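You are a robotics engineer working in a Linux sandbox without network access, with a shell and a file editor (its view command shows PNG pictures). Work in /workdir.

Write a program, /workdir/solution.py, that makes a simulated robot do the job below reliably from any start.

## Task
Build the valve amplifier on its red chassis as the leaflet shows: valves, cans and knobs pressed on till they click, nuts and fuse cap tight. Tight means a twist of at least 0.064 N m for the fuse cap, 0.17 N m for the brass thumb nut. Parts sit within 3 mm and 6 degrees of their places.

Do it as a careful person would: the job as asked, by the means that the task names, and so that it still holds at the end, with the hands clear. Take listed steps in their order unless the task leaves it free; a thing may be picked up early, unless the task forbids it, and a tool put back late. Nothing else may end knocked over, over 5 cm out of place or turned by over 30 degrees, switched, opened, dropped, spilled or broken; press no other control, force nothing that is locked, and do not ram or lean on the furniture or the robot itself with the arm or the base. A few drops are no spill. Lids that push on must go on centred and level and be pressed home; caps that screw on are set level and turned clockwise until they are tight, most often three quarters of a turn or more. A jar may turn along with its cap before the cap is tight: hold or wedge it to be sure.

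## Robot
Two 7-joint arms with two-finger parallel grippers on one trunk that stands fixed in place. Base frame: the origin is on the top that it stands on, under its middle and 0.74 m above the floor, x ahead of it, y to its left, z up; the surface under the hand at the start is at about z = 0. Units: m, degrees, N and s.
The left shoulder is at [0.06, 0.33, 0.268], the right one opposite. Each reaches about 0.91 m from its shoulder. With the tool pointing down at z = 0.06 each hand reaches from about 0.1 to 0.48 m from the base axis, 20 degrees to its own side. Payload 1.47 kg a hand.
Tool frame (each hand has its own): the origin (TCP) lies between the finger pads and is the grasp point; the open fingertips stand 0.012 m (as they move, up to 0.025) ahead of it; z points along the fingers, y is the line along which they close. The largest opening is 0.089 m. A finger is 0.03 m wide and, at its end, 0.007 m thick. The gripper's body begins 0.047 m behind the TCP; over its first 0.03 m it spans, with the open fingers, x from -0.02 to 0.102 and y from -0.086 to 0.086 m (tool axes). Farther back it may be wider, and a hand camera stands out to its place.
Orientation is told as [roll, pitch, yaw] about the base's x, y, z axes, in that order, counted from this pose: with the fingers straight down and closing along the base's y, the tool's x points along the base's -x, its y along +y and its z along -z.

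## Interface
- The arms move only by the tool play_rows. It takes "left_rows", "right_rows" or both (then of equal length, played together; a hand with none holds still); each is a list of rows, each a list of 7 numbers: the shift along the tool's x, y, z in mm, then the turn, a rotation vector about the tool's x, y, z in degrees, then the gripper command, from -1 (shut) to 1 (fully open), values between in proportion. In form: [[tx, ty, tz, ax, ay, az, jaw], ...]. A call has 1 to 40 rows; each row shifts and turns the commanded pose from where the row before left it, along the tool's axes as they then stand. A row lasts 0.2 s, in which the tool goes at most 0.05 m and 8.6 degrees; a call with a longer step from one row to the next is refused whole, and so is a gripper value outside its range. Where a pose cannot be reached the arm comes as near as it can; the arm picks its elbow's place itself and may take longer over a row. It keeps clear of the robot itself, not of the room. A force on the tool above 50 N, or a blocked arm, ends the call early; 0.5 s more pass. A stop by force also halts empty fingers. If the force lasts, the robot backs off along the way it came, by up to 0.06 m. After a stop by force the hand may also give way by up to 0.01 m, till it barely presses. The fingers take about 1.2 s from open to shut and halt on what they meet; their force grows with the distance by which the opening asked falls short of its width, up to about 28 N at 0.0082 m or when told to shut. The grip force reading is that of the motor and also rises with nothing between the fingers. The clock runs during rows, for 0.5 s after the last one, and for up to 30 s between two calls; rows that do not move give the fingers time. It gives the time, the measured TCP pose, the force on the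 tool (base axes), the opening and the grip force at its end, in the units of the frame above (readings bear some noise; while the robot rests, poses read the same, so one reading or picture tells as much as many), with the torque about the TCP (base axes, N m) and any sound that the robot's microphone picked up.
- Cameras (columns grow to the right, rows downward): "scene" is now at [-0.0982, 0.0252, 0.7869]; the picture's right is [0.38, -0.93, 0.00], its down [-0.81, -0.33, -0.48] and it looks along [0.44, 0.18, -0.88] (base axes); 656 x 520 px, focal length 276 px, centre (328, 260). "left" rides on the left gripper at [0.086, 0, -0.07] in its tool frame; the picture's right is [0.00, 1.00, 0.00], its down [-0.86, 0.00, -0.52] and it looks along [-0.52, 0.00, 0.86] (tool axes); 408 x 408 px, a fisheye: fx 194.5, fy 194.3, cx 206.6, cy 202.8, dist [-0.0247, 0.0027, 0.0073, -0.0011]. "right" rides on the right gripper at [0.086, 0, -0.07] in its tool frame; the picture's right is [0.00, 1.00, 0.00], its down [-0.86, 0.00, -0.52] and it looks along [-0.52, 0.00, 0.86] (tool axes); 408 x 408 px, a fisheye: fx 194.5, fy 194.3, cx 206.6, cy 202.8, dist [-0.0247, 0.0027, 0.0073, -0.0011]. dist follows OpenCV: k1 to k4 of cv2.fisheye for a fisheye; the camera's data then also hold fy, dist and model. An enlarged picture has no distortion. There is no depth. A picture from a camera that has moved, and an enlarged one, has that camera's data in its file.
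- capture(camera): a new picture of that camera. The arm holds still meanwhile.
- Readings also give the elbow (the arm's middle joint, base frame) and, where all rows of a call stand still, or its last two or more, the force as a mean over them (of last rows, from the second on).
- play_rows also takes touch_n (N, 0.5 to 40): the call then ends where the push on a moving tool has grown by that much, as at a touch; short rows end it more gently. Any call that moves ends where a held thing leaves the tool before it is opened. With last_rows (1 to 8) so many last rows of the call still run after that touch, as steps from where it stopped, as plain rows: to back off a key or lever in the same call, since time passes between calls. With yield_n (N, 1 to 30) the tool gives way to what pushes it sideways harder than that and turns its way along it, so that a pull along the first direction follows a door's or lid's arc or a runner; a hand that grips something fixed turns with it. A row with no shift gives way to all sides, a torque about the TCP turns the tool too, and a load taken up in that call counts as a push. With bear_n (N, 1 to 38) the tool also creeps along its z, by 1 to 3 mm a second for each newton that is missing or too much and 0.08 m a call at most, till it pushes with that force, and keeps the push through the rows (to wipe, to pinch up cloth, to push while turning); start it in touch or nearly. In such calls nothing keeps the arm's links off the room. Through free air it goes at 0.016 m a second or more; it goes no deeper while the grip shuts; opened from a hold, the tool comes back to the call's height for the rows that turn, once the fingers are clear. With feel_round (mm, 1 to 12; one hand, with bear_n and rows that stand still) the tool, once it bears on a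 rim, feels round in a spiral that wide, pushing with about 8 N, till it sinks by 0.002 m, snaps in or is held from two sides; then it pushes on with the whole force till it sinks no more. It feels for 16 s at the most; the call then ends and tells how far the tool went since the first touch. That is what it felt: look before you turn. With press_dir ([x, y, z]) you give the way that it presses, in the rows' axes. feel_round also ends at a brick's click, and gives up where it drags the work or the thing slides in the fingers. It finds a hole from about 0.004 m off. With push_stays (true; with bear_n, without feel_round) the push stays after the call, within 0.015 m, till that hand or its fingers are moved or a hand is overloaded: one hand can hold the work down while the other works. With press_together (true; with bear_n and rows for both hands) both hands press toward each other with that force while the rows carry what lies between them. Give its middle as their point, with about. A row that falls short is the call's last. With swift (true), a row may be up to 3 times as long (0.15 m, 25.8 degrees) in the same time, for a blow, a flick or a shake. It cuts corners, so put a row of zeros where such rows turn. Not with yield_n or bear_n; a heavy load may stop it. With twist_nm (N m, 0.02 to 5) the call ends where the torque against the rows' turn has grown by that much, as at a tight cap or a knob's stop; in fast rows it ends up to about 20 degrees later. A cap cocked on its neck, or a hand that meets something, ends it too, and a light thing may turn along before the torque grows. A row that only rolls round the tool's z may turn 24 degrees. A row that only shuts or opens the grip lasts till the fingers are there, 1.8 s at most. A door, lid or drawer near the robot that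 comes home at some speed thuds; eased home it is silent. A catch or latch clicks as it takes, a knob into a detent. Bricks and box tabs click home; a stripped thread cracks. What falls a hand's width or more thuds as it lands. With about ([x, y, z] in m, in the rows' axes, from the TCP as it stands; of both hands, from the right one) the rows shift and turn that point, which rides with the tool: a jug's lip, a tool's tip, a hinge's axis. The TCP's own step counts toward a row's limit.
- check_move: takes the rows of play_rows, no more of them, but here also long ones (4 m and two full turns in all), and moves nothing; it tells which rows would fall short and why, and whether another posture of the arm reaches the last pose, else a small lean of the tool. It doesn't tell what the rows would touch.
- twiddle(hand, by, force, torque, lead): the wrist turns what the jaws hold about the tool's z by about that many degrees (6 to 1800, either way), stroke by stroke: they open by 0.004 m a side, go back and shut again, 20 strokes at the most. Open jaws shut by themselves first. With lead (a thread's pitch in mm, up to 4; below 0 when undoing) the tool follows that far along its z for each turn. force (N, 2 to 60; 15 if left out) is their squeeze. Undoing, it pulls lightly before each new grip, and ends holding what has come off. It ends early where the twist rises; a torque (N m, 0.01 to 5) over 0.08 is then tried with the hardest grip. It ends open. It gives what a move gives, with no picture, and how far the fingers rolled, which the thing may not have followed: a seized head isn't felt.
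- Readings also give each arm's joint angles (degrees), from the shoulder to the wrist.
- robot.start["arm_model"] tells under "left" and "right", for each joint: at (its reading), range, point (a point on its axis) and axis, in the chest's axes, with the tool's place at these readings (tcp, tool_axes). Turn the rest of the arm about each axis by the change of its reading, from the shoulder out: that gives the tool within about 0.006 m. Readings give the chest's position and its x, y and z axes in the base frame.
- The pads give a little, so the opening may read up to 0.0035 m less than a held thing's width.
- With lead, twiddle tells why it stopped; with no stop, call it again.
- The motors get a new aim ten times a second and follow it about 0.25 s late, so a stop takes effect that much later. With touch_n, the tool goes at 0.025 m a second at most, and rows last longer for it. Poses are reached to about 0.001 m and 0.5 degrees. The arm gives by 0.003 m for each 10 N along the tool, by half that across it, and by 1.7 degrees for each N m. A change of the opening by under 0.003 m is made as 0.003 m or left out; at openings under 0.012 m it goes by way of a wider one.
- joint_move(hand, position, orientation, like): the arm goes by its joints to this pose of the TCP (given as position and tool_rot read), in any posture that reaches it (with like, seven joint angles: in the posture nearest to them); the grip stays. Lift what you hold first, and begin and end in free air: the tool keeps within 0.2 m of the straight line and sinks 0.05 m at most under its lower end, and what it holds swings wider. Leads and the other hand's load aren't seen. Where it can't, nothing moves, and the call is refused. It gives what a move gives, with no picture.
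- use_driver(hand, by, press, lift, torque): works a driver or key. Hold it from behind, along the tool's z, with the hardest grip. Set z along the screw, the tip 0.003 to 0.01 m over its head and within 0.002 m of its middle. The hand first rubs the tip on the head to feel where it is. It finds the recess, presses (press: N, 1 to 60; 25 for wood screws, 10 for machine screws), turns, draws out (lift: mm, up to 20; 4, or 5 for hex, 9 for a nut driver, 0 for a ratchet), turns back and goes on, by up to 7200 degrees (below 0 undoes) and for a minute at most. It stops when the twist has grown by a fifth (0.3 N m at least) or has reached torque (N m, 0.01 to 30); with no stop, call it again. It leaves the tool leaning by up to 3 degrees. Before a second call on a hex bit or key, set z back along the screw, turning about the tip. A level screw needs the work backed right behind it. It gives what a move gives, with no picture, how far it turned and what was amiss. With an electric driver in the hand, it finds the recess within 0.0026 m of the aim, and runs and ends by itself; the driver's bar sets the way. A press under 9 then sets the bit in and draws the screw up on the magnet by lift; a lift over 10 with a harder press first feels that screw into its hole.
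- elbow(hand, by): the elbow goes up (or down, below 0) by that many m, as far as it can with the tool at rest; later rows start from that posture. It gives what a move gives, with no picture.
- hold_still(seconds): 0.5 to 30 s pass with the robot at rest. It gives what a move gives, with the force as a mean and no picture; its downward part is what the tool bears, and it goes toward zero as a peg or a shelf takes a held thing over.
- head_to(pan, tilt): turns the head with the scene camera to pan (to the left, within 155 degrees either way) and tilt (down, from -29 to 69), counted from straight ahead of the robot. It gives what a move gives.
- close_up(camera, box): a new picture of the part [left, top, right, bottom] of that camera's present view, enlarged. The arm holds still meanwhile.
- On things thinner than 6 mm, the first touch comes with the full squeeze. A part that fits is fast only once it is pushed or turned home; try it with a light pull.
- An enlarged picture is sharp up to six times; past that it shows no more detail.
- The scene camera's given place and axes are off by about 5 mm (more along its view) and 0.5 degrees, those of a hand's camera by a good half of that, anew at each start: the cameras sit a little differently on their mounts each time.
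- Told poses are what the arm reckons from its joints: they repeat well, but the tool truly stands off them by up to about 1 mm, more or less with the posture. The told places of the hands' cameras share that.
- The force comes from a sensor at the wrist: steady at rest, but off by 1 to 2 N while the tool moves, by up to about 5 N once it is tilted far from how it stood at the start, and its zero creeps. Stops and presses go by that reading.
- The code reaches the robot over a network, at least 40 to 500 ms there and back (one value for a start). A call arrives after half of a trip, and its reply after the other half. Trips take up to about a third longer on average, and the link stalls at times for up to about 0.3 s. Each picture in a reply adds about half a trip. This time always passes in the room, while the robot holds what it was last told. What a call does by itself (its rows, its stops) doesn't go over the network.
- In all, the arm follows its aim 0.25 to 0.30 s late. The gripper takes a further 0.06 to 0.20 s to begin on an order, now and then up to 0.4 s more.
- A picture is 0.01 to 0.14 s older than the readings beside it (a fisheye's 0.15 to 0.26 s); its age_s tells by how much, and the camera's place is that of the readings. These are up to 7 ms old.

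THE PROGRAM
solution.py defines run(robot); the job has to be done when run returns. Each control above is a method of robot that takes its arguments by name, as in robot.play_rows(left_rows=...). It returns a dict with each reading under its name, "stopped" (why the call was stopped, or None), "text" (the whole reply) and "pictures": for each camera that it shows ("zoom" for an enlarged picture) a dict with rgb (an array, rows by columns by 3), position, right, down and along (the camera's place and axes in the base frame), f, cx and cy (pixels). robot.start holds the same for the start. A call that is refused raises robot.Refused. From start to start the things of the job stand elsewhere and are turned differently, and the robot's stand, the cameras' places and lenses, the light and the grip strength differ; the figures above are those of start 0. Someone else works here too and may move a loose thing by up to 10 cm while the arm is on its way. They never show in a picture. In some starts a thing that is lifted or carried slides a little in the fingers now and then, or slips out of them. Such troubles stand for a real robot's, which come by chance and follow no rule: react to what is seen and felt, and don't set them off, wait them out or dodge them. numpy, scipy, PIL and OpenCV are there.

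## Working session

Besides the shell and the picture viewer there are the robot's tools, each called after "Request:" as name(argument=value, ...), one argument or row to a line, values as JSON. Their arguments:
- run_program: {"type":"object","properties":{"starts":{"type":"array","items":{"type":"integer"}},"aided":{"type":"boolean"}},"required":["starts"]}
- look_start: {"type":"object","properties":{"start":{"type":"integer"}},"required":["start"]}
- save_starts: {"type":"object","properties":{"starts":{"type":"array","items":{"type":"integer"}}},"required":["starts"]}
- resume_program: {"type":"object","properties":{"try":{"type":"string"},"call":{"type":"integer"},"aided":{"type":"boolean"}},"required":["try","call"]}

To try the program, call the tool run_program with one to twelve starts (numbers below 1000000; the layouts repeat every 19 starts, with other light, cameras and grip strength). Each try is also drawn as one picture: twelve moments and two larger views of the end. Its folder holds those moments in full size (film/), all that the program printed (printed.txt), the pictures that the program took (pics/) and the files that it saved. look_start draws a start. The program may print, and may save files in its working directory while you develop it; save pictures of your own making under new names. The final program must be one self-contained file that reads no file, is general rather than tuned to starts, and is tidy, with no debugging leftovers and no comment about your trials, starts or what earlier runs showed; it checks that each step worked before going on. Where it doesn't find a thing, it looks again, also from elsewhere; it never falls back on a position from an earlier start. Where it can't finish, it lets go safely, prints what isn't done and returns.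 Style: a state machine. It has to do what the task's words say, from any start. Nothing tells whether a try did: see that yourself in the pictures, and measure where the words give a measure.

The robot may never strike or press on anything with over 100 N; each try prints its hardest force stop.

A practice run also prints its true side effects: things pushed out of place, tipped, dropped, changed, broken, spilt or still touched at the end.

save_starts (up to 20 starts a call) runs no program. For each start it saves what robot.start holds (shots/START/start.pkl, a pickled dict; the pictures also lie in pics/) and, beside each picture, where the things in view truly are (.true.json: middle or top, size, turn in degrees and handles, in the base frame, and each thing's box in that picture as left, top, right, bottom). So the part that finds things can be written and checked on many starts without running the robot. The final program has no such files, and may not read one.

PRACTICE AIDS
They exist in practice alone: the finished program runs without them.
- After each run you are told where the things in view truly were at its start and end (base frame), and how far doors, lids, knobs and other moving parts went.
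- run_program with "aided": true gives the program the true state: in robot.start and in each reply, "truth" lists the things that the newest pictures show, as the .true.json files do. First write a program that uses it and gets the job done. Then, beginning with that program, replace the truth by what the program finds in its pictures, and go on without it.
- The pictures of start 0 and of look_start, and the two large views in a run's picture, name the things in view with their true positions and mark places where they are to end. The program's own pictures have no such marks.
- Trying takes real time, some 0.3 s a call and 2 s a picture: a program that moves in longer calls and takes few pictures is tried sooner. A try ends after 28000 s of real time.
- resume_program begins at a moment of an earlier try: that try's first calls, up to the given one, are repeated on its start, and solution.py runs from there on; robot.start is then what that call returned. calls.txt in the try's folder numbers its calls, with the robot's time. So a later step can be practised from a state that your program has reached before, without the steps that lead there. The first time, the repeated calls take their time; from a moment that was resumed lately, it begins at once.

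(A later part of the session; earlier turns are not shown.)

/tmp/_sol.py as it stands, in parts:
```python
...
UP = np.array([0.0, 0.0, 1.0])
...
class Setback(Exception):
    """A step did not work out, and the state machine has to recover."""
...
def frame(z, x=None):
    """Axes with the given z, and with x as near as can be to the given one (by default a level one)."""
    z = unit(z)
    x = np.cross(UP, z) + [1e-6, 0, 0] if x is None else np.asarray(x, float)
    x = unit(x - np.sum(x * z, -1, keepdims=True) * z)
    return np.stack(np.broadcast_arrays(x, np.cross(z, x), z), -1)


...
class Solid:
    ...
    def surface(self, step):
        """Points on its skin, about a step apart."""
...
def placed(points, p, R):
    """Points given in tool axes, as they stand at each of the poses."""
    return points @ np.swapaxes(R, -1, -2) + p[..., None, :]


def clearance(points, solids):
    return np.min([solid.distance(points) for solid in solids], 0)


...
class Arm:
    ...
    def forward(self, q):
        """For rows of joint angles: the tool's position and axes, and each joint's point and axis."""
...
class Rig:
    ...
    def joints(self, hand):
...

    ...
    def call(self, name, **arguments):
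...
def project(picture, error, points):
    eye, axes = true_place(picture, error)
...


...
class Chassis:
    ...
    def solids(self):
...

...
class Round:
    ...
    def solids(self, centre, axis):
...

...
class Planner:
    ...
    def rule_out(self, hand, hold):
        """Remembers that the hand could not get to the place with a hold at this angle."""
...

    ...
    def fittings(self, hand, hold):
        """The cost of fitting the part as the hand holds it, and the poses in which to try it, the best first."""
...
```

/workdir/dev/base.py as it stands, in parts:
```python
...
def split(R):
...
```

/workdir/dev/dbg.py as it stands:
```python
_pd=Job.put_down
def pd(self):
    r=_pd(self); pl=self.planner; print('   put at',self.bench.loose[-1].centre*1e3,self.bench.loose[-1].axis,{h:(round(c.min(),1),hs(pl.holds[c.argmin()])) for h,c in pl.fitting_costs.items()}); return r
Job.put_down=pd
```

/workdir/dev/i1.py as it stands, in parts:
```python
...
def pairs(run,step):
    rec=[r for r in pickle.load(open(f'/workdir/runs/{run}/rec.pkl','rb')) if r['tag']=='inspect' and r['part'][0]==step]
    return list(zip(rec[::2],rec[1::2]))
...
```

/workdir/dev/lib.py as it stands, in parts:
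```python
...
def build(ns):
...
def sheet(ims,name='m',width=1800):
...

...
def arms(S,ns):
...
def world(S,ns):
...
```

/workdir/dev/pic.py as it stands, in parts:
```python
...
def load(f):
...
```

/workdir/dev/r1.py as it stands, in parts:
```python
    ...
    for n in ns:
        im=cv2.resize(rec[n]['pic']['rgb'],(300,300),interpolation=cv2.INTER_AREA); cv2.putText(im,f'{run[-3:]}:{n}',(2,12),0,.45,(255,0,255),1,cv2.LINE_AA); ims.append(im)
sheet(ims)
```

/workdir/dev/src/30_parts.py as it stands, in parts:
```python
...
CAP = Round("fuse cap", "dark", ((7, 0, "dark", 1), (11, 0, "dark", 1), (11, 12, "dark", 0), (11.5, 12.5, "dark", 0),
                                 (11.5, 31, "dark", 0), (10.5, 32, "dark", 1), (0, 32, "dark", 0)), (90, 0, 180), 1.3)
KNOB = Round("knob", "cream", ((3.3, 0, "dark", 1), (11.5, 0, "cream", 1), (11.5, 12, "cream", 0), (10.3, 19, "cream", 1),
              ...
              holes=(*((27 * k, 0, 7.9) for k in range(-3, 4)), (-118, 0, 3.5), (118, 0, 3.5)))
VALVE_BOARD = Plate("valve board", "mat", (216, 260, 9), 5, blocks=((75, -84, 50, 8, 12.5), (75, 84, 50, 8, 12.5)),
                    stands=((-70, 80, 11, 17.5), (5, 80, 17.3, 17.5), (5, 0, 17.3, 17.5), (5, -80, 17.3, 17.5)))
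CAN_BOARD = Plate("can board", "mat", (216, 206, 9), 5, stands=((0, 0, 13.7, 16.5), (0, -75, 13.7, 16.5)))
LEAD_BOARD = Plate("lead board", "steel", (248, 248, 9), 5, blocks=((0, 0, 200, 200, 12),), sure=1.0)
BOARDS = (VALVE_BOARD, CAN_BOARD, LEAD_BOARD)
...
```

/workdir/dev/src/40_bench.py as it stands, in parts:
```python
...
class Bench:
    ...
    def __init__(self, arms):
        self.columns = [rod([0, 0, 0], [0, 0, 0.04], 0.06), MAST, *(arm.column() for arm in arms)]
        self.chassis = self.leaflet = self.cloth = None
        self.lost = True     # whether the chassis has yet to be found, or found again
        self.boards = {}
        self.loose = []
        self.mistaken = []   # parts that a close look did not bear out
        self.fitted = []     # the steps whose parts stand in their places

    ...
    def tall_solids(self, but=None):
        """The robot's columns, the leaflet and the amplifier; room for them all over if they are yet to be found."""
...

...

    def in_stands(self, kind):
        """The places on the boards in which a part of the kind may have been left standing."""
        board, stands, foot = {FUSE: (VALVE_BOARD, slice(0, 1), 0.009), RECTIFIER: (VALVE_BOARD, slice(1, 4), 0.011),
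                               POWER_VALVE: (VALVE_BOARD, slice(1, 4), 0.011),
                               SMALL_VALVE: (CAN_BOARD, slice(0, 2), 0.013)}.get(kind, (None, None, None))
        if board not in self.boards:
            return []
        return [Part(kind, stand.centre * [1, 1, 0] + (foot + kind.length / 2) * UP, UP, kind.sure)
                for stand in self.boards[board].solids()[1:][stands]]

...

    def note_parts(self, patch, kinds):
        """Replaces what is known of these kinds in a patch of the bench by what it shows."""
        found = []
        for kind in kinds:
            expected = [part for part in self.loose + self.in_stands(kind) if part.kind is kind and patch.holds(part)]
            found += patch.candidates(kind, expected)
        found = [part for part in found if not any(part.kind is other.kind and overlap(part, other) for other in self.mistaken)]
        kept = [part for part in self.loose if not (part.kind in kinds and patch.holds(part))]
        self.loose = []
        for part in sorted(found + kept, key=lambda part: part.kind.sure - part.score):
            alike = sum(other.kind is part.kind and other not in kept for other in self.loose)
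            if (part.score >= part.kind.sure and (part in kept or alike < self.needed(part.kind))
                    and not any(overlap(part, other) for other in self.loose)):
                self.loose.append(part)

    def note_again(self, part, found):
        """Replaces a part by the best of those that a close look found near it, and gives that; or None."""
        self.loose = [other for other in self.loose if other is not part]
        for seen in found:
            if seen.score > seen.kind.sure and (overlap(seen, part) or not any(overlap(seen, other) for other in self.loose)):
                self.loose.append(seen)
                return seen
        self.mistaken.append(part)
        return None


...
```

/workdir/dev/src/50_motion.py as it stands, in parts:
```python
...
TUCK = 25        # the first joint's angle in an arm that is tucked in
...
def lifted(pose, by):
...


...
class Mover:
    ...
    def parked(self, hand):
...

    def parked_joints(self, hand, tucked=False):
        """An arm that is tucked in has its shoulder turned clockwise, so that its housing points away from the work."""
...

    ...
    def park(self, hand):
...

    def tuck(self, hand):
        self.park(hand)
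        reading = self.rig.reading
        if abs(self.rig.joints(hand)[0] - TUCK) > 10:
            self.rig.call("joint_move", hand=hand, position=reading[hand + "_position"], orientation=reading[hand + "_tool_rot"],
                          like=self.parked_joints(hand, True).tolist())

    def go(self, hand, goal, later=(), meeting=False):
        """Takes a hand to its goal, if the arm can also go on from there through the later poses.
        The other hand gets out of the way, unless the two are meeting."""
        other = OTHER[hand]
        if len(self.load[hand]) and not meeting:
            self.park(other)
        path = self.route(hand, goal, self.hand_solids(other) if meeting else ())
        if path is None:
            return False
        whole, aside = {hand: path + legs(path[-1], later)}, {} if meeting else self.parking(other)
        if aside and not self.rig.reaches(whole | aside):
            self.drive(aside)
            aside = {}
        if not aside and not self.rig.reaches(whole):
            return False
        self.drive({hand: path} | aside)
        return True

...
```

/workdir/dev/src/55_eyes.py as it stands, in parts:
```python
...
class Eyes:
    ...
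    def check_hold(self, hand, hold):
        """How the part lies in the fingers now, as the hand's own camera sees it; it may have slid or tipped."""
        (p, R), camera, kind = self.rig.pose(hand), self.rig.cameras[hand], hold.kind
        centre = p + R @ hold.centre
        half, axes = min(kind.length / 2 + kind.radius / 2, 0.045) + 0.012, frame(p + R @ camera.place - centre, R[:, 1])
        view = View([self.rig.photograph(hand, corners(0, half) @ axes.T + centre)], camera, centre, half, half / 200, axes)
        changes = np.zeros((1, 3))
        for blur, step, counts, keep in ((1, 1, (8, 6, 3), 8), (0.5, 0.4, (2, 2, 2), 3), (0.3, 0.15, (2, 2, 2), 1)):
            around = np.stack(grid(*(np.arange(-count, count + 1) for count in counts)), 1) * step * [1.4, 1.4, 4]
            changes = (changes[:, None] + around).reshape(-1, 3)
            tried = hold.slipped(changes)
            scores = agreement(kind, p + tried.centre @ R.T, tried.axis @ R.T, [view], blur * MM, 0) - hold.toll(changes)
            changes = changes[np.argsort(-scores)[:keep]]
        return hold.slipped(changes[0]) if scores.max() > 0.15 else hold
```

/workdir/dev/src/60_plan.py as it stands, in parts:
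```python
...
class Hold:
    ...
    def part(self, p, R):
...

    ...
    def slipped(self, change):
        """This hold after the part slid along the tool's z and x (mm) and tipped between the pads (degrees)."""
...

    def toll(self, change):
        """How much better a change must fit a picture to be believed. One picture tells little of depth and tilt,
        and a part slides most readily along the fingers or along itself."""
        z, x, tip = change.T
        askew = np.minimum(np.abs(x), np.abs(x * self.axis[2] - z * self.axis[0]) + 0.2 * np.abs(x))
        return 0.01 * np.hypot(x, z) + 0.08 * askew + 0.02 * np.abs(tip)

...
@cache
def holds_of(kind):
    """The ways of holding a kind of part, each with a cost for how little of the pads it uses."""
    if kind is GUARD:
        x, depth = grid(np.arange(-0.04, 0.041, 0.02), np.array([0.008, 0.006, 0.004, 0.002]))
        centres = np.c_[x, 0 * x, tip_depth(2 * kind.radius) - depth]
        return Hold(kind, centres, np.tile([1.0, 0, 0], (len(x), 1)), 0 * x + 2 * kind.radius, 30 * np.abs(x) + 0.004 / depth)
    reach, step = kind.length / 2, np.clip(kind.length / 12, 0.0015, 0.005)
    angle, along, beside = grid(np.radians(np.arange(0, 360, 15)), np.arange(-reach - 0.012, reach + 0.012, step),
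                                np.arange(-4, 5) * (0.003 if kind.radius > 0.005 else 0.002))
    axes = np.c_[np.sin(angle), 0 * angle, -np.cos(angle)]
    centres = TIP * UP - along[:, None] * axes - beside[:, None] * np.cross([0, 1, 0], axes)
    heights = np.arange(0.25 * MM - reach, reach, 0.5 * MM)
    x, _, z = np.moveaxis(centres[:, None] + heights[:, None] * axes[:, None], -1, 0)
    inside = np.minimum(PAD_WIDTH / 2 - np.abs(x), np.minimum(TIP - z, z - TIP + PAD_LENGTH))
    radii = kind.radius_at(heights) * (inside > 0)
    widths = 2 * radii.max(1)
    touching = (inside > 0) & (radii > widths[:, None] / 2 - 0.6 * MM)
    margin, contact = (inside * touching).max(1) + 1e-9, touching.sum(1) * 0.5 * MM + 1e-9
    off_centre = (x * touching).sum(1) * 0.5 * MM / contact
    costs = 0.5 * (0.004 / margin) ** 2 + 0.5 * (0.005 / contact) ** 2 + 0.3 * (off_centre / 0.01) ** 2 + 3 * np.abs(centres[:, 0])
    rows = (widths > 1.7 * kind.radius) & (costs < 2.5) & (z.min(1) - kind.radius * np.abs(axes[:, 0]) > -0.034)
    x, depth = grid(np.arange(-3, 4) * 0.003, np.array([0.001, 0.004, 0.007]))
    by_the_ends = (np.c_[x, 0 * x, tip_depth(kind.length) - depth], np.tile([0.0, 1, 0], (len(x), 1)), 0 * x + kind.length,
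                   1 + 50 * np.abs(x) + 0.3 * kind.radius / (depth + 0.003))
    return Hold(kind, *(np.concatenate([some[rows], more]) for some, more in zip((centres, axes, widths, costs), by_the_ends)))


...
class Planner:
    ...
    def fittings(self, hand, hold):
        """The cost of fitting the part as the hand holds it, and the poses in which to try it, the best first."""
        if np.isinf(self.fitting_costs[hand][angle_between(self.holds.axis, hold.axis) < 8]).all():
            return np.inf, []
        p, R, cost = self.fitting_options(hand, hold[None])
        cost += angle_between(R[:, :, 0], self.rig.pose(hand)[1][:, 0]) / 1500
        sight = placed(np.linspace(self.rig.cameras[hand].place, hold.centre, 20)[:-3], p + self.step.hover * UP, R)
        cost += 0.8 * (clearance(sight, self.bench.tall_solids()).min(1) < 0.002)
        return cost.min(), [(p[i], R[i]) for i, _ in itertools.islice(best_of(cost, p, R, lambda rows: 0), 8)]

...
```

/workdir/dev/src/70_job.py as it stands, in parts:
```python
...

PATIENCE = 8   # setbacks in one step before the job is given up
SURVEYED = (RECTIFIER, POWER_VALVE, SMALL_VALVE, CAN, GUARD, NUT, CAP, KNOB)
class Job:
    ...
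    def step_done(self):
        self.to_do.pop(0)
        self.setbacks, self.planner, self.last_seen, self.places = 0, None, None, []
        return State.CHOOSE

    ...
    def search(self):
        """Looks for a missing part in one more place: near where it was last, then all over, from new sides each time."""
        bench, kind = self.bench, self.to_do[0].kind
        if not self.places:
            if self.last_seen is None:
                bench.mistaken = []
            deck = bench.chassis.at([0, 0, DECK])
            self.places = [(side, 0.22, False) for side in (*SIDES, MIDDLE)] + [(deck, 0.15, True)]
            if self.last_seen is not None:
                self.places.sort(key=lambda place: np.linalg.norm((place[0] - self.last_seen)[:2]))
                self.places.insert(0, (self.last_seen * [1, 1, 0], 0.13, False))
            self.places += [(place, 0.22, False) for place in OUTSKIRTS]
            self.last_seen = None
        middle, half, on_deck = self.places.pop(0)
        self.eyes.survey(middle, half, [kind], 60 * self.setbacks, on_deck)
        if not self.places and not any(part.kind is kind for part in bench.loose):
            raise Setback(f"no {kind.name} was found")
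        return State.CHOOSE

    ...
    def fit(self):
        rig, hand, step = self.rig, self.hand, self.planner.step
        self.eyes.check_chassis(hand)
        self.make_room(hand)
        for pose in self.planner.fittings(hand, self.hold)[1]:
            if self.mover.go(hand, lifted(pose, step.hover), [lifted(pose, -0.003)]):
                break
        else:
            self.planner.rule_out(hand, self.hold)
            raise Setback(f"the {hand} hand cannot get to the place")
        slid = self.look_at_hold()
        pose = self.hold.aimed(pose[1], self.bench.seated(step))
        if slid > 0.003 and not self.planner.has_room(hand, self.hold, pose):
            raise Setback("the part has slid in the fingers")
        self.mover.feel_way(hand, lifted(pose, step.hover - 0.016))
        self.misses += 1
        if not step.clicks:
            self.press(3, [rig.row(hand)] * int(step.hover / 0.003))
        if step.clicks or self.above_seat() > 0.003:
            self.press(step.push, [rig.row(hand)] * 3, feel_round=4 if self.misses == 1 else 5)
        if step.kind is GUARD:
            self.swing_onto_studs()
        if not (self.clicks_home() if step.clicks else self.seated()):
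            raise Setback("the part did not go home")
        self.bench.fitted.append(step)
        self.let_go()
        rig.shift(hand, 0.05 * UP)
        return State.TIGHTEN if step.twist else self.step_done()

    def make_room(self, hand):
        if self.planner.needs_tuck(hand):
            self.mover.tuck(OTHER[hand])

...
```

```bash
cd /workdir/dev; cat > i2.py <<'E'
from lib import *
import cv2
build(globals())
ims=[]
for a in sys.argv[1:]:
    run,ns=a.split(':'); rec={r['n']:r for r in pickle.load(open(f'/workdir/runs/{run}/rec.pkl','rb'))}
    rig,b,m=world(int(run[-3:]),globals())
    for n in map(int,ns.split(',')):
        r=rec[n]; im=r['pic']['rgb'].copy()
        for B in b.boards.values():
            for s in B.solids():
                P=s.surface(.004); P=P[P[:,2]>P[:,2].max()-1e-4]; L=np.abs((P-s.centre)@s.axes)
                if not s.round: P=P[np.isclose(L[:,:2],s.half[:2]).any(1)]
                for q in project(r['pic'],r['error'],P):
                    if np.abs(q).max()<2000: cv2.circle(im,(int(q[0]),int(q[1])),2,(255,0,0),-1)
        im=cv2.resize(im,(450,450),interpolation=cv2.INTER_AREA); cv2.putText(im,f'{run[-3:]}:{n}',(2,12),0,.45,(255,0,255),1,cv2.LINE_AA); ims.append(im)
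sheet(ims)
E
python i2.py 027_start112:1358,1361 027_start100:242,248 027_start102:377,380 027_start101:586 027_start118:476
```

```text
(no output)
```

View /workdir/pics/m.png

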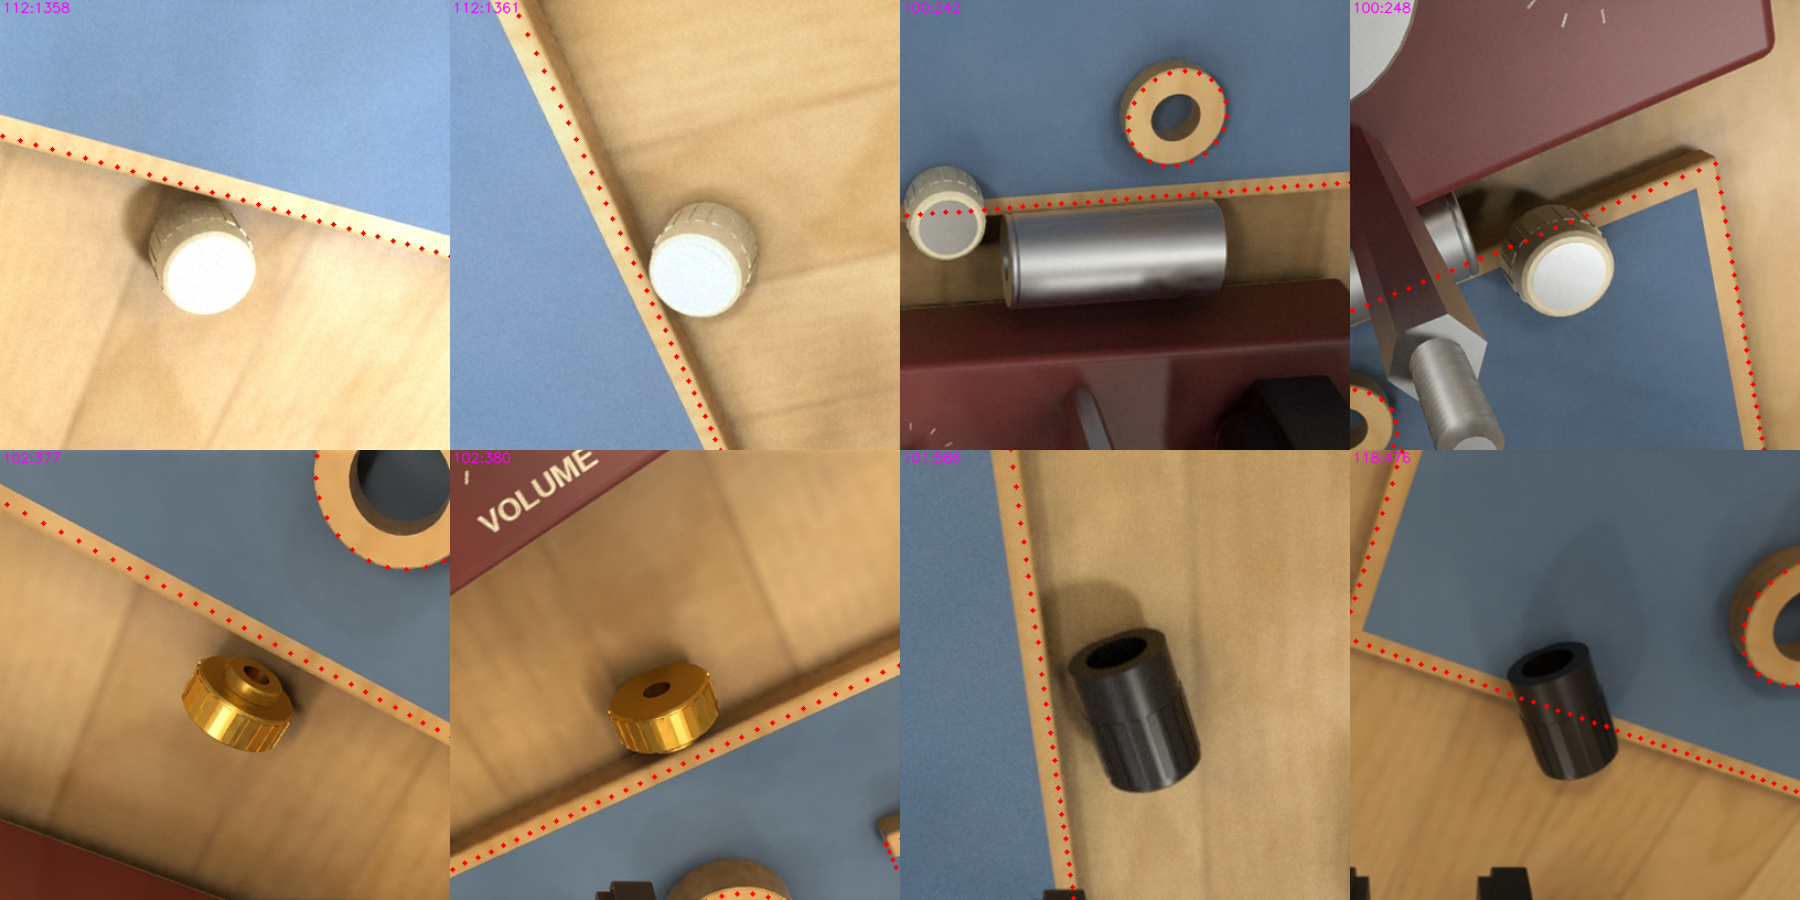

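```bash
cd /workdir/dev && python - <<'E'
import re
def sub(f,a,b,n=1):
    p='src/'+f; s=open(p).read(); assert s.count(a)==n,(f,a,s.count(a)); open(p,'w').write(s.replace(a,b))
sub('30_parts.py','(10.5, 32, "dark", 1), (0, 32, "dark", 0)), (90, 0, 180), 1.3)','(10.5, 32, "dark", 1), (0, 32, None, 0)), (90, 0, 180), 1.3)')
sub('30_parts.py','"mat", (216, 260, 9), 5,','"mat", (219, 263, 9), 6.5,')
sub('30_parts.py','"mat", (216, 206, 9), 5,','"mat", (219, 209, 9), 6.5,')
sub('30_parts.py','"steel", (248, 248, 9), 5,','"steel", (251, 251, 9), 6.5,')
# leniency
sub('40_bench.py','''        self.fitted = []     # the steps''','''        self.strictness = 1  # the share of the usual agreement that is asked of a part; less for one that stays missing
        self.fitted = []     # the steps''')
sub('40_bench.py','''            if (part.score >= part.kind.sure and (part in kept''','''            if (self.believes(part) and (part in kept''')
sub('40_bench.py','''            if seen.score > seen.kind.sure and (overlap''','''            if self.believes(seen) and (overlap''')
sub('40_bench.py','''    def note_parts(self, patch, kinds):''','''    def believes(self, part):
        return part.score >= self.strictness * part.kind.sure

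    def note_parts(self, patch, kinds):''')
sub('70_job.py','''                bench.mistaken = []
''','''                bench.mistaken, bench.strictness = [], max(0.7, bench.strictness - 0.1)
''')
sub('70_job.py','''        self.setbacks, self.planner, self.last_seen, self.places = 0, None, None, []
''','''        self.setbacks, self.planner, self.last_seen, self.places, self.bench.strictness = 0, None, None, [], 1
''')
sub('70_job.py','PATIENCE = 8   #','PATIENCE = 14   #')
# check_hold
sub('55_eyes.py','''        centre = p + R @ hold.centre
        half, axes = min(kind.length / 2 + kind.radius / 2, 0.045) + 0.012, frame(p + R @ camera.place - centre, R[:, 1])
''','''        centre, eye = p + R @ hold.centre, p + R @ camera.place
        if self.bench.hides(centre, eye):
            return hold
        half, axes = min(kind.length / 2 + kind.radius / 2, 0.045) + 0.012, frame(eye - centre, R[:, 1])
''')
sub('55_eyes.py','''        return hold.slipped(changes[0]) if scores.max() > 0.15 else hold''','''        return hold.slipped(changes[0]) if scores.max() > 0.26 and marked(changes[0]) else hold''')
sub('40_bench.py','''    def in_stands(self, kind):''','''    def hides(self, centre, eye):
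        """Whether the amplifier is in the way from an eye to a part."""
        return clearance(np.linspace(eye, centre, 40, axis=-2)[..., :30, :], self.tall_solids()).min(-1) < 0.001

    def in_stands(self, kind):''')
sub('60_plan.py','''        sight = placed(np.linspace(self.rig.cameras[hand].place, hold.centre, 20)[:-3], p + self.step.hover * UP, R)
        cost += 0.8 * (clearance(sight, self.bench.tall_solids()).min(1) < 0.002)
''','''        hover = p + self.step.hover * UP
        cost += 0.8 * self.bench.hides(hover + R @ hold.centre, hover + R @ self.rig.cameras[hand].place)
''')
sub('60_plan.py','''        return 0.01 * np.hypot(x, z) + 0.08 * askew + 0.02 * np.abs(tip)''','''        return 0.01 * np.hypot(x, z) + 0.08 * askew + 0.02 * np.abs(tip) + 0.09 * marked(change)''')
sub('60_plan.py','''@cache
def holds_of(kind):''','''def marked(change):
    """Whether a change in a hold is greater than the camera's own errors could make it seem."""
    z, x, tip = change.T
    return (np.hypot(x, z) > 2.2) | (np.abs(tip) > 4)


@cache
def holds_of(kind):''')
# posture
sub('50_motion.py','''    def tuck(self, hand):
        self.park(hand)
        reading = self.rig.reading
        if abs(self.rig.joints(hand)[0] - TUCK) > 10:
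            self.rig.call("joint_move", hand=hand, position=reading[hand + "_position"], orientation=reading[hand + "_tool_rot"],
                          like=self.parked_joints(hand, True).tolist())
''','''    def set_posture(self, hand, tucked=False):
        """Puts a parked arm's joints in order; the controller lets the elbow wander as the hand goes about."""
        reading = self.rig.reading
        self.rig.call("joint_move", hand=hand, position=reading[hand + "_position"], orientation=reading[hand + "_tool_rot"],
                      like=self.parked_joints(hand, tucked).tolist())

    def tuck(self, hand):
        self.park(hand)
        if abs(self.rig.joints(hand)[0] - TUCK) > 10:
            self.set_posture(hand, True)
''')
sub('50_motion.py','''        if len(self.load[hand]) and not meeting:
            self.park(other)
''','''        awry = self.parked(hand) and abs(self.rig.joints(hand)[2]) > 45
        if (len(self.load[hand]) or awry) and not meeting:
            self.park(other)
        if awry:
            self.set_posture(hand)
''')
E
python - <<'E'
from lib import *
build(globals())
np.set_printoptions(precision=3,suppress=True)
rig,b,m=world(113,globals())
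for h,q0 in(('left',[69,-77,-59,107,-66,114,49]),('left',[19,-12,-60,114,0,70,0]),('right',None)):
    if q0 is None: continue
    q1=m.parked_joints(h); q=np.linspace(q0,q1,11); p=rig.arms[h].forward(q)[0]; print(q1.round(),np.abs(p-p[-1]).max(0))
E
grep -h "\[37[789].[0-9],64[789].[0-9],2[78][0-9].*-134\|\[39[789].[0-9],-45.*,-126," ../runs/027*/log.txt | grep -o "q\[[^]]*\]" | head; grep -n "tuck\|joint_move" sim.py
```

```text
[-45.  -5.   0. 114.   0.  71.   0.] [0.082 0.062 0.185]
[-45.  -5.   0. 114.   0.  71.   0.] [0.026 0.02  0.02 ]
q[-26,-6,-18,114,-2,71,2]
q[70,-37,-32,159,-23,56,-124]
q[-22,-6,-22,114,-2,71,2]
q[35,-6,17,132,2,53,90]
q[50,-44,-72,111,-41,86,33]
q[-16,-6,-28,114,-3,71,3]
q[30,-26,0,156,0,50,50]
q[-22,-6,-22,114,-2,71,2]
q[34,-3,16,134,1,49,70]
q[20,-12,-60,115,-11,72,9]
22:    def joint_move(s,hand,like,**kw):
```

```bash
cd /workdir/dev && python - <<'E'
def sub(f,a,b,n=1):
    p='src/'+f; s=open(p).read(); assert s.count(a)==n,(f,a,s.count(a)); open(p,'w').write(s.replace(a,b))
sub('50_motion.py','''        reading = self.rig.reading
        self.rig.call("joint_move", hand=hand, position=reading[hand + "_position"], orientation=reading[hand + "_tool_rot"],
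                      like=self.parked_joints(hand, tucked).tolist())
''','''        rig, q = self.rig, self.parked_joints(hand, tucked)
        sunk = rig.arms[hand].forward(q[None])[2][0, 3, 2] - rig.reading[hand + "_elbow"][2]
        if sunk > 0.03:
            rig.call("elbow", hand=hand, by=float(sunk))
        rig.call("joint_move", hand=hand, position=rig.reading[hand + "_position"], orientation=rig.reading[hand + "_tool_rot"],
                 like=q.tolist())
''')
sub('70_job.py','''        for pose in self.planner.fittings(hand, self.hold)[1]:
            if self.mover.go(hand, lifted(pose, step.hover), [lifted(pose, -0.003)]):
                break
        else:
            self.planner.rule_out(hand, self.hold)
            raise Setback(f"the {hand} hand cannot get to the place")
        slid''','''        pose = self.reach_place()
        slid''')
sub('70_job.py','''    def make_room(self, hand):''','''    def reach_place(self):
        """Takes the part to just over its place, if need be by way of the parking place. Gives the tool's pose for the seat."""
        hand = self.hand
        for _ in range(2):
            for pose in self.planner.fittings(hand, self.hold)[1]:
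                if self.mover.go(hand, lifted(pose, self.planner.step.hover), [lifted(pose, -0.003)]):
                    return pose
            self.mover.park(hand)
        self.planner.rule_out(hand, self.hold)
        raise Setback(f"the {hand} hand cannot get to the place")

    def make_room(self, hand):''')
E
cat sim.py; cat both.sh; cat w5.py; grep -h "elbow" ../start0/pics/*.json | head -2
```

```text
from lib import *
import re
build(globals()); G=globals()
cv2.setNumThreads(1)
np.set_printoptions(precision=1,suppress=True,linewidth=200)
V=os.environ.get('V')
def hs(h): return 'end' if abs(h.axis[1])>.5 else f'phi{np.degrees(np.arctan2(h.axis[0],-h.axis[2])):.0f}[{h.pad_span()[0]*1e3:.0f},{h.pad_span()[1]*1e3:.0f}]'
class Kin(FakeRobot):
    def __init__(s,S):
        s.start=startof(S); s.r={k:v for k,v in s.start.items() if k not in('pictures','arm_model')}; s.t=0; s.n=0; s.turned=0; s.bad=[]
    def run(s,kw):
        out={}
        for h in OTHER:
            if h+'_rows' in kw:
                p,R=s.job.rig.pose(h); P=[]
                for r in kw[h+'_rows']:
                    p=p+R@np.array(r[:3])*MM; R=R@rotation(r[3:6]); P.append((p,R))
                out[h]=P,s.job.rig.arms[h].solve(*stacked(P))
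        return out
    def check_move(s,**kw):
        s.t+=.3; return {'text':'fall short' if any(v[1][1].min()<-25 for v in s.run(kw).values()) else 'ok'}
    def joint_move(s,hand,like,**kw):
        r=s.r=dict(s.r); r[hand+'_joint angles']=np.array(like); s.t+=2; return r
    def play_rows(s,**kw):
        r=s.r=dict(s.r); r['text']=''; r['stopped']=None; j=s.job; s.n+=1
        for h,(P,(q,e)) in s.run(kw).items():
            rows=np.array(kw[h+'_rows']); k=3 if kw.get('swift') else 1
            assert len(rows)<=40 and np.linalg.norm(rows[:,:3],axis=1).max()<=50*k+1e-6, rows
            roll=np.abs(rows[:,:5]).max(1)==0
            assert (np.linalg.norm(rows[:,3:6],axis=1)<=np.where(roll,max(24,8.6*k),8.6*k)).all(), rows
            p,R=P[-1]; dt=.2*len(rows)
            if 'touch_n' in kw and sys._getframe(6).f_code.co_name=='put_down' or 'touch_n' in kw and sys._getframe(7).f_code.co_name=='put_down': p=p+.008*UP
            if 'touch_n' in kw: dt=max(dt,np.linalg.norm(rows[:,:3],axis=1).sum()/25)
            if 'feel_round' in kw or kw.get('bear_n')==3: p=p-j.above_seat()*UP; r['text']='heard: snap'; dt=6; s.turned=0
            if 'twist_nm' in kw:
                a=np.linalg.norm(rows[:,3:6],axis=1).sum(); s.angle=a if not s.turned else s.angle; s.turned+=a
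                if s.turned>(1800 if j.planner.step.kind is NUT else 1050): r['stopped']='torque'
            r[h+'_position']=p; r[h+'_tool_rot']=Rotation.from_matrix(R*[-1,1,-1]).as_euler('xyz',degrees=True); r[h+'_joint angles']=q[-1]
            w=(rows[-1,6]+1)/2*FULL_OPENING
            if w==0:
                f=sys._getframe()
                while f.f_code.co_name not in('pick','pass_over','tighten') and f.f_back: f=f.f_back
                w=r[h+'_grip_width'] if r[h+'_grip_force']>5 else f.f_locals['hold'].width
                r[h+'_grip_force']=28
            else: r[h+'_grip_force']=0
            r[h+'_grip_width']=w
        s.t+=dt+.8; return r
def view(self,hand,middle,half,on_deck=False): return None
Eyes.view=view
def inspect(self,part):
    half=part.kind.length/2+.025
    across_arm = bearing(part.centre - self.rig.arms[nearer_hand(part.centre)].foot) + 90
    azimuth = bearing(part.axis) if abs(part.axis[2]) < 0.8 and part.kind is not GUARD else across_arm
    self.views(part.centre, min(half, 0.15), azimuth, 28, max(0.22, 2 * half))
    if abs(part.axis[2])>.975: part.axis=UP*np.sign(part.axis[2])
    return part
Eyes.inspect=inspect
Eyes.check_chassis=lambda self,hand: self.face_dials(hand,self.bench.chassis)
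Eyes.check_hold=lambda self,hand,hold: hold
Job.sits=lambda self,h,z: True
Job.winds_up=lambda self,*a: True
for name in [s.name.lower() for s in State][:-1]:
    def w(self,f=getattr(Job,name),name=name):
        t=time.time(); n=len(self.to_do); nxt=f(self); o=''
        if name=='pick' and self.hold: o=f' {self.hand[0].upper()} {hs(self.hold)} lean{angle_between(self.rig.pose(self.hand)[1][:,2],-UP):.0f}'
        if name=='pass_over': o=f' {hs(self.hold)}'
        if name=='tighten': o=f' {self.hand[0].upper()} {self.rig.robot.angle:.0f} lean{angle_between(self.rig.pose(self.hand)[1][:,2],-UP):.0f}'
        if name=='fit': o=f' lean{angle_between(self.rig.pose(self.hand)[1][:,2],-UP):.0f}'
        if name in('pick','pass_over','fit','put_down','clear_way','tighten','recover','search'): self.line+=f' {name}{o} |'
        if len(self.to_do)<n:
            if V or any(x in self.line for x in('put_down','clear','recover')) or re.search('(fit|tighten . .{2,3}) lean[1-9]',self.line): print(S,LEAFLET[15-n].name,self.line,f't={self.rig.robot.t:.0f} cpu={time.time()-self.t0:.0f}',flush=True)
            self.line=''
        return nxt
    setattr(Job,name,w)
_route=Mover.route
def route(self,hand,goal,beside=()):
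    r=_route(self,hand,goal,beside)
    if r is None and os.environ.get('D'):
        start=self.rig.pose(hand); points=self.skin(hand); solids=[*self.bench.solids(),*beside]
        def who(P):
            g=np.array([gaps(points,*stacked(P),[s],.02) for s in solids]); k,i=np.unravel_index(g.argmin(),g.shape); return f'{g.min()*1e3:.0f}@{P[i][0]*1e3} by {solids[k].centre*1e3}'
        print('  ROUTE',hand,start[0]*1e3,f'{bearing(start[1][:,0]):.0f}','->',goal[0]*1e3,f'{bearing(goal[1][:,0]):.0f}','other',self.rig.pose(OTHER[hand])[0]*1e3)
        for height in (.175,.29):
            a,b=self.raised(hand,start,points,height),self.raised(hand,goal,points,height); ac=self.sweep(hand,a,b)
            print('    ',height,self.rig.arms[hand].solve(*stacked([a,b]))[1],ac and who([q for a_,b_ in itertools.pairwise([a,*ac]) for q in line(a_,b_,.02,7)]),'| up',who(line(start,a,.015,8)),'| down',who(line(b,goal,.015,8)))
    return r
Mover.route=route
if os.environ.get('X'): exec(open('dbg.py').read())
for S in map(int,sys.argv[1:]):
    rb=Kin(S); job=rb.job=Job(rb); b=world(S,G)[1]; job.bench.__dict__.update(b.__dict__); job.line=''; job.t0=time.time()
    job.survey=lambda: State.CHOOSE; job.surveyed=True; job.search=lambda: State.DONE
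    K=int(os.environ.get('K',0)); job.to_do=job.to_do[K:]; job.bench.fitted=list(LEAFLET[:K])
    for st in LEAFLET[:K]: job.bench.loose.remove(max((p for p in job.bench.loose if p.kind is st.kind),key=lambda p:p.score))
    job.run(); print(S,f't={rb.t:.0f} calls={rb.n} cpu={time.time()-job.t0:.0f}',job.line,flush=True)
export OMP_NUM_THREADS=1 OPENBLAS_NUM_THREADS=1; python $1 $(seq 100 109) > /tmp/a.txt 2>/tmp/a.err & python $1 $(seq 110 118) > /tmp/b.txt 2>/tmp/b.err; wait; cat /tmp/a.txt /tmp/b.txt; grep -hv '^T ' /tmp/a.err /tmp/b.err | tail
from lib import *
build(globals()); G=globals()
cv2.setNumThreads(1)
cal=pickle.load(open('cal.pkl','rb'))
np.set_printoptions(precision=1,suppress=True,linewidth=200)
KS=[RECTIFIER,POWER_VALVE,SMALL_VALVE,CAN,CAP,KNOB,NUT,GUARD]
for S in map(int,sys.argv[1:]):
    t0=time.time(); b=Bench(arms(S,G)); b.chassis=Chassis(*cal[S][0]); log=loadlog(S)
    b.leaflet=find_leaflet(View([log[0][2]],cam(cal[S][1]['right']),np.array([.4,.2,0]),0.3,0.001))
    for h in REG:
        V=survey_views(S,h,G)
        for k,v in enumerate(V):
            l=[l for l in log if l[0]==f'sur{k}' and l[1]==h][0]
            for s in b.tall_solids()[4:]:
                P=s.surface(0.05); v.hide(P if s is b.leaflet else P[P[:,2]>.04])
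            for f in np.split(finger_points(.0887),2): v.hide(placed(f,*l[3]))
        b.note_boards(Patch(V,np.r_[REG[h],0],.22,[])); b.note_parts(b.patch(V,np.r_[REG[h],0],.22),KS)
    o=f'{S} {time.time()-t0:.0f}s'; used=set()
    for t in truth(S):
        k=kind_of(t['name'],G)
        if k is None or k is FUSE: continue
        m=[p for p in b.loose if p.kind is k and np.linalg.norm(p.centre-t['centre'])<.01]
        if not m: o+=f"\n   MISSED {k.name} {t['centre']} {t['tilt']}"; continue
        p=m[0]; used.add(p); print('T',k.name.replace(' ','_'),t['tilt'],round(p.score,2),file=sys.stderr); e=(p.centre-t['centre'])*1e3; dt=angle_between(p.axis,UP)-t['tilt']-(90 if k is GUARD else 0)
        if np.linalg.norm(e)>4 or abs(dt)>10 or p.score<k.sure+.12: o+=f"\n   off {k.name} {t['tilt']} e{e} dt{dt:.0f} s{p.score:.2f}"
    for p in b.loose:
        if p not in used: o+=f'\n   FALSE {p.kind.name} {p.centre*1e3} {angle_between(p.axis,UP):.0f} {p.score:.2f}'
    print(o,[round(p.score,1) for p in b.boards.values()].__len__(),'' if b.cloth else 'nocloth',flush=True)
    pickle.dump(dict(chassis=cal[S][0],leaflet=vars(b.leaflet),cloth=b.cloth and vars(b.cloth),boards=[(p.kind.name,p.centre,p.axis) for p in b.boards.values()],loose=[(p.kind.name,p.centre,p.axis,p.score) for p in b.loose]),open(f'/workdir/dev/bench{S}.pkl','wb'))
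```

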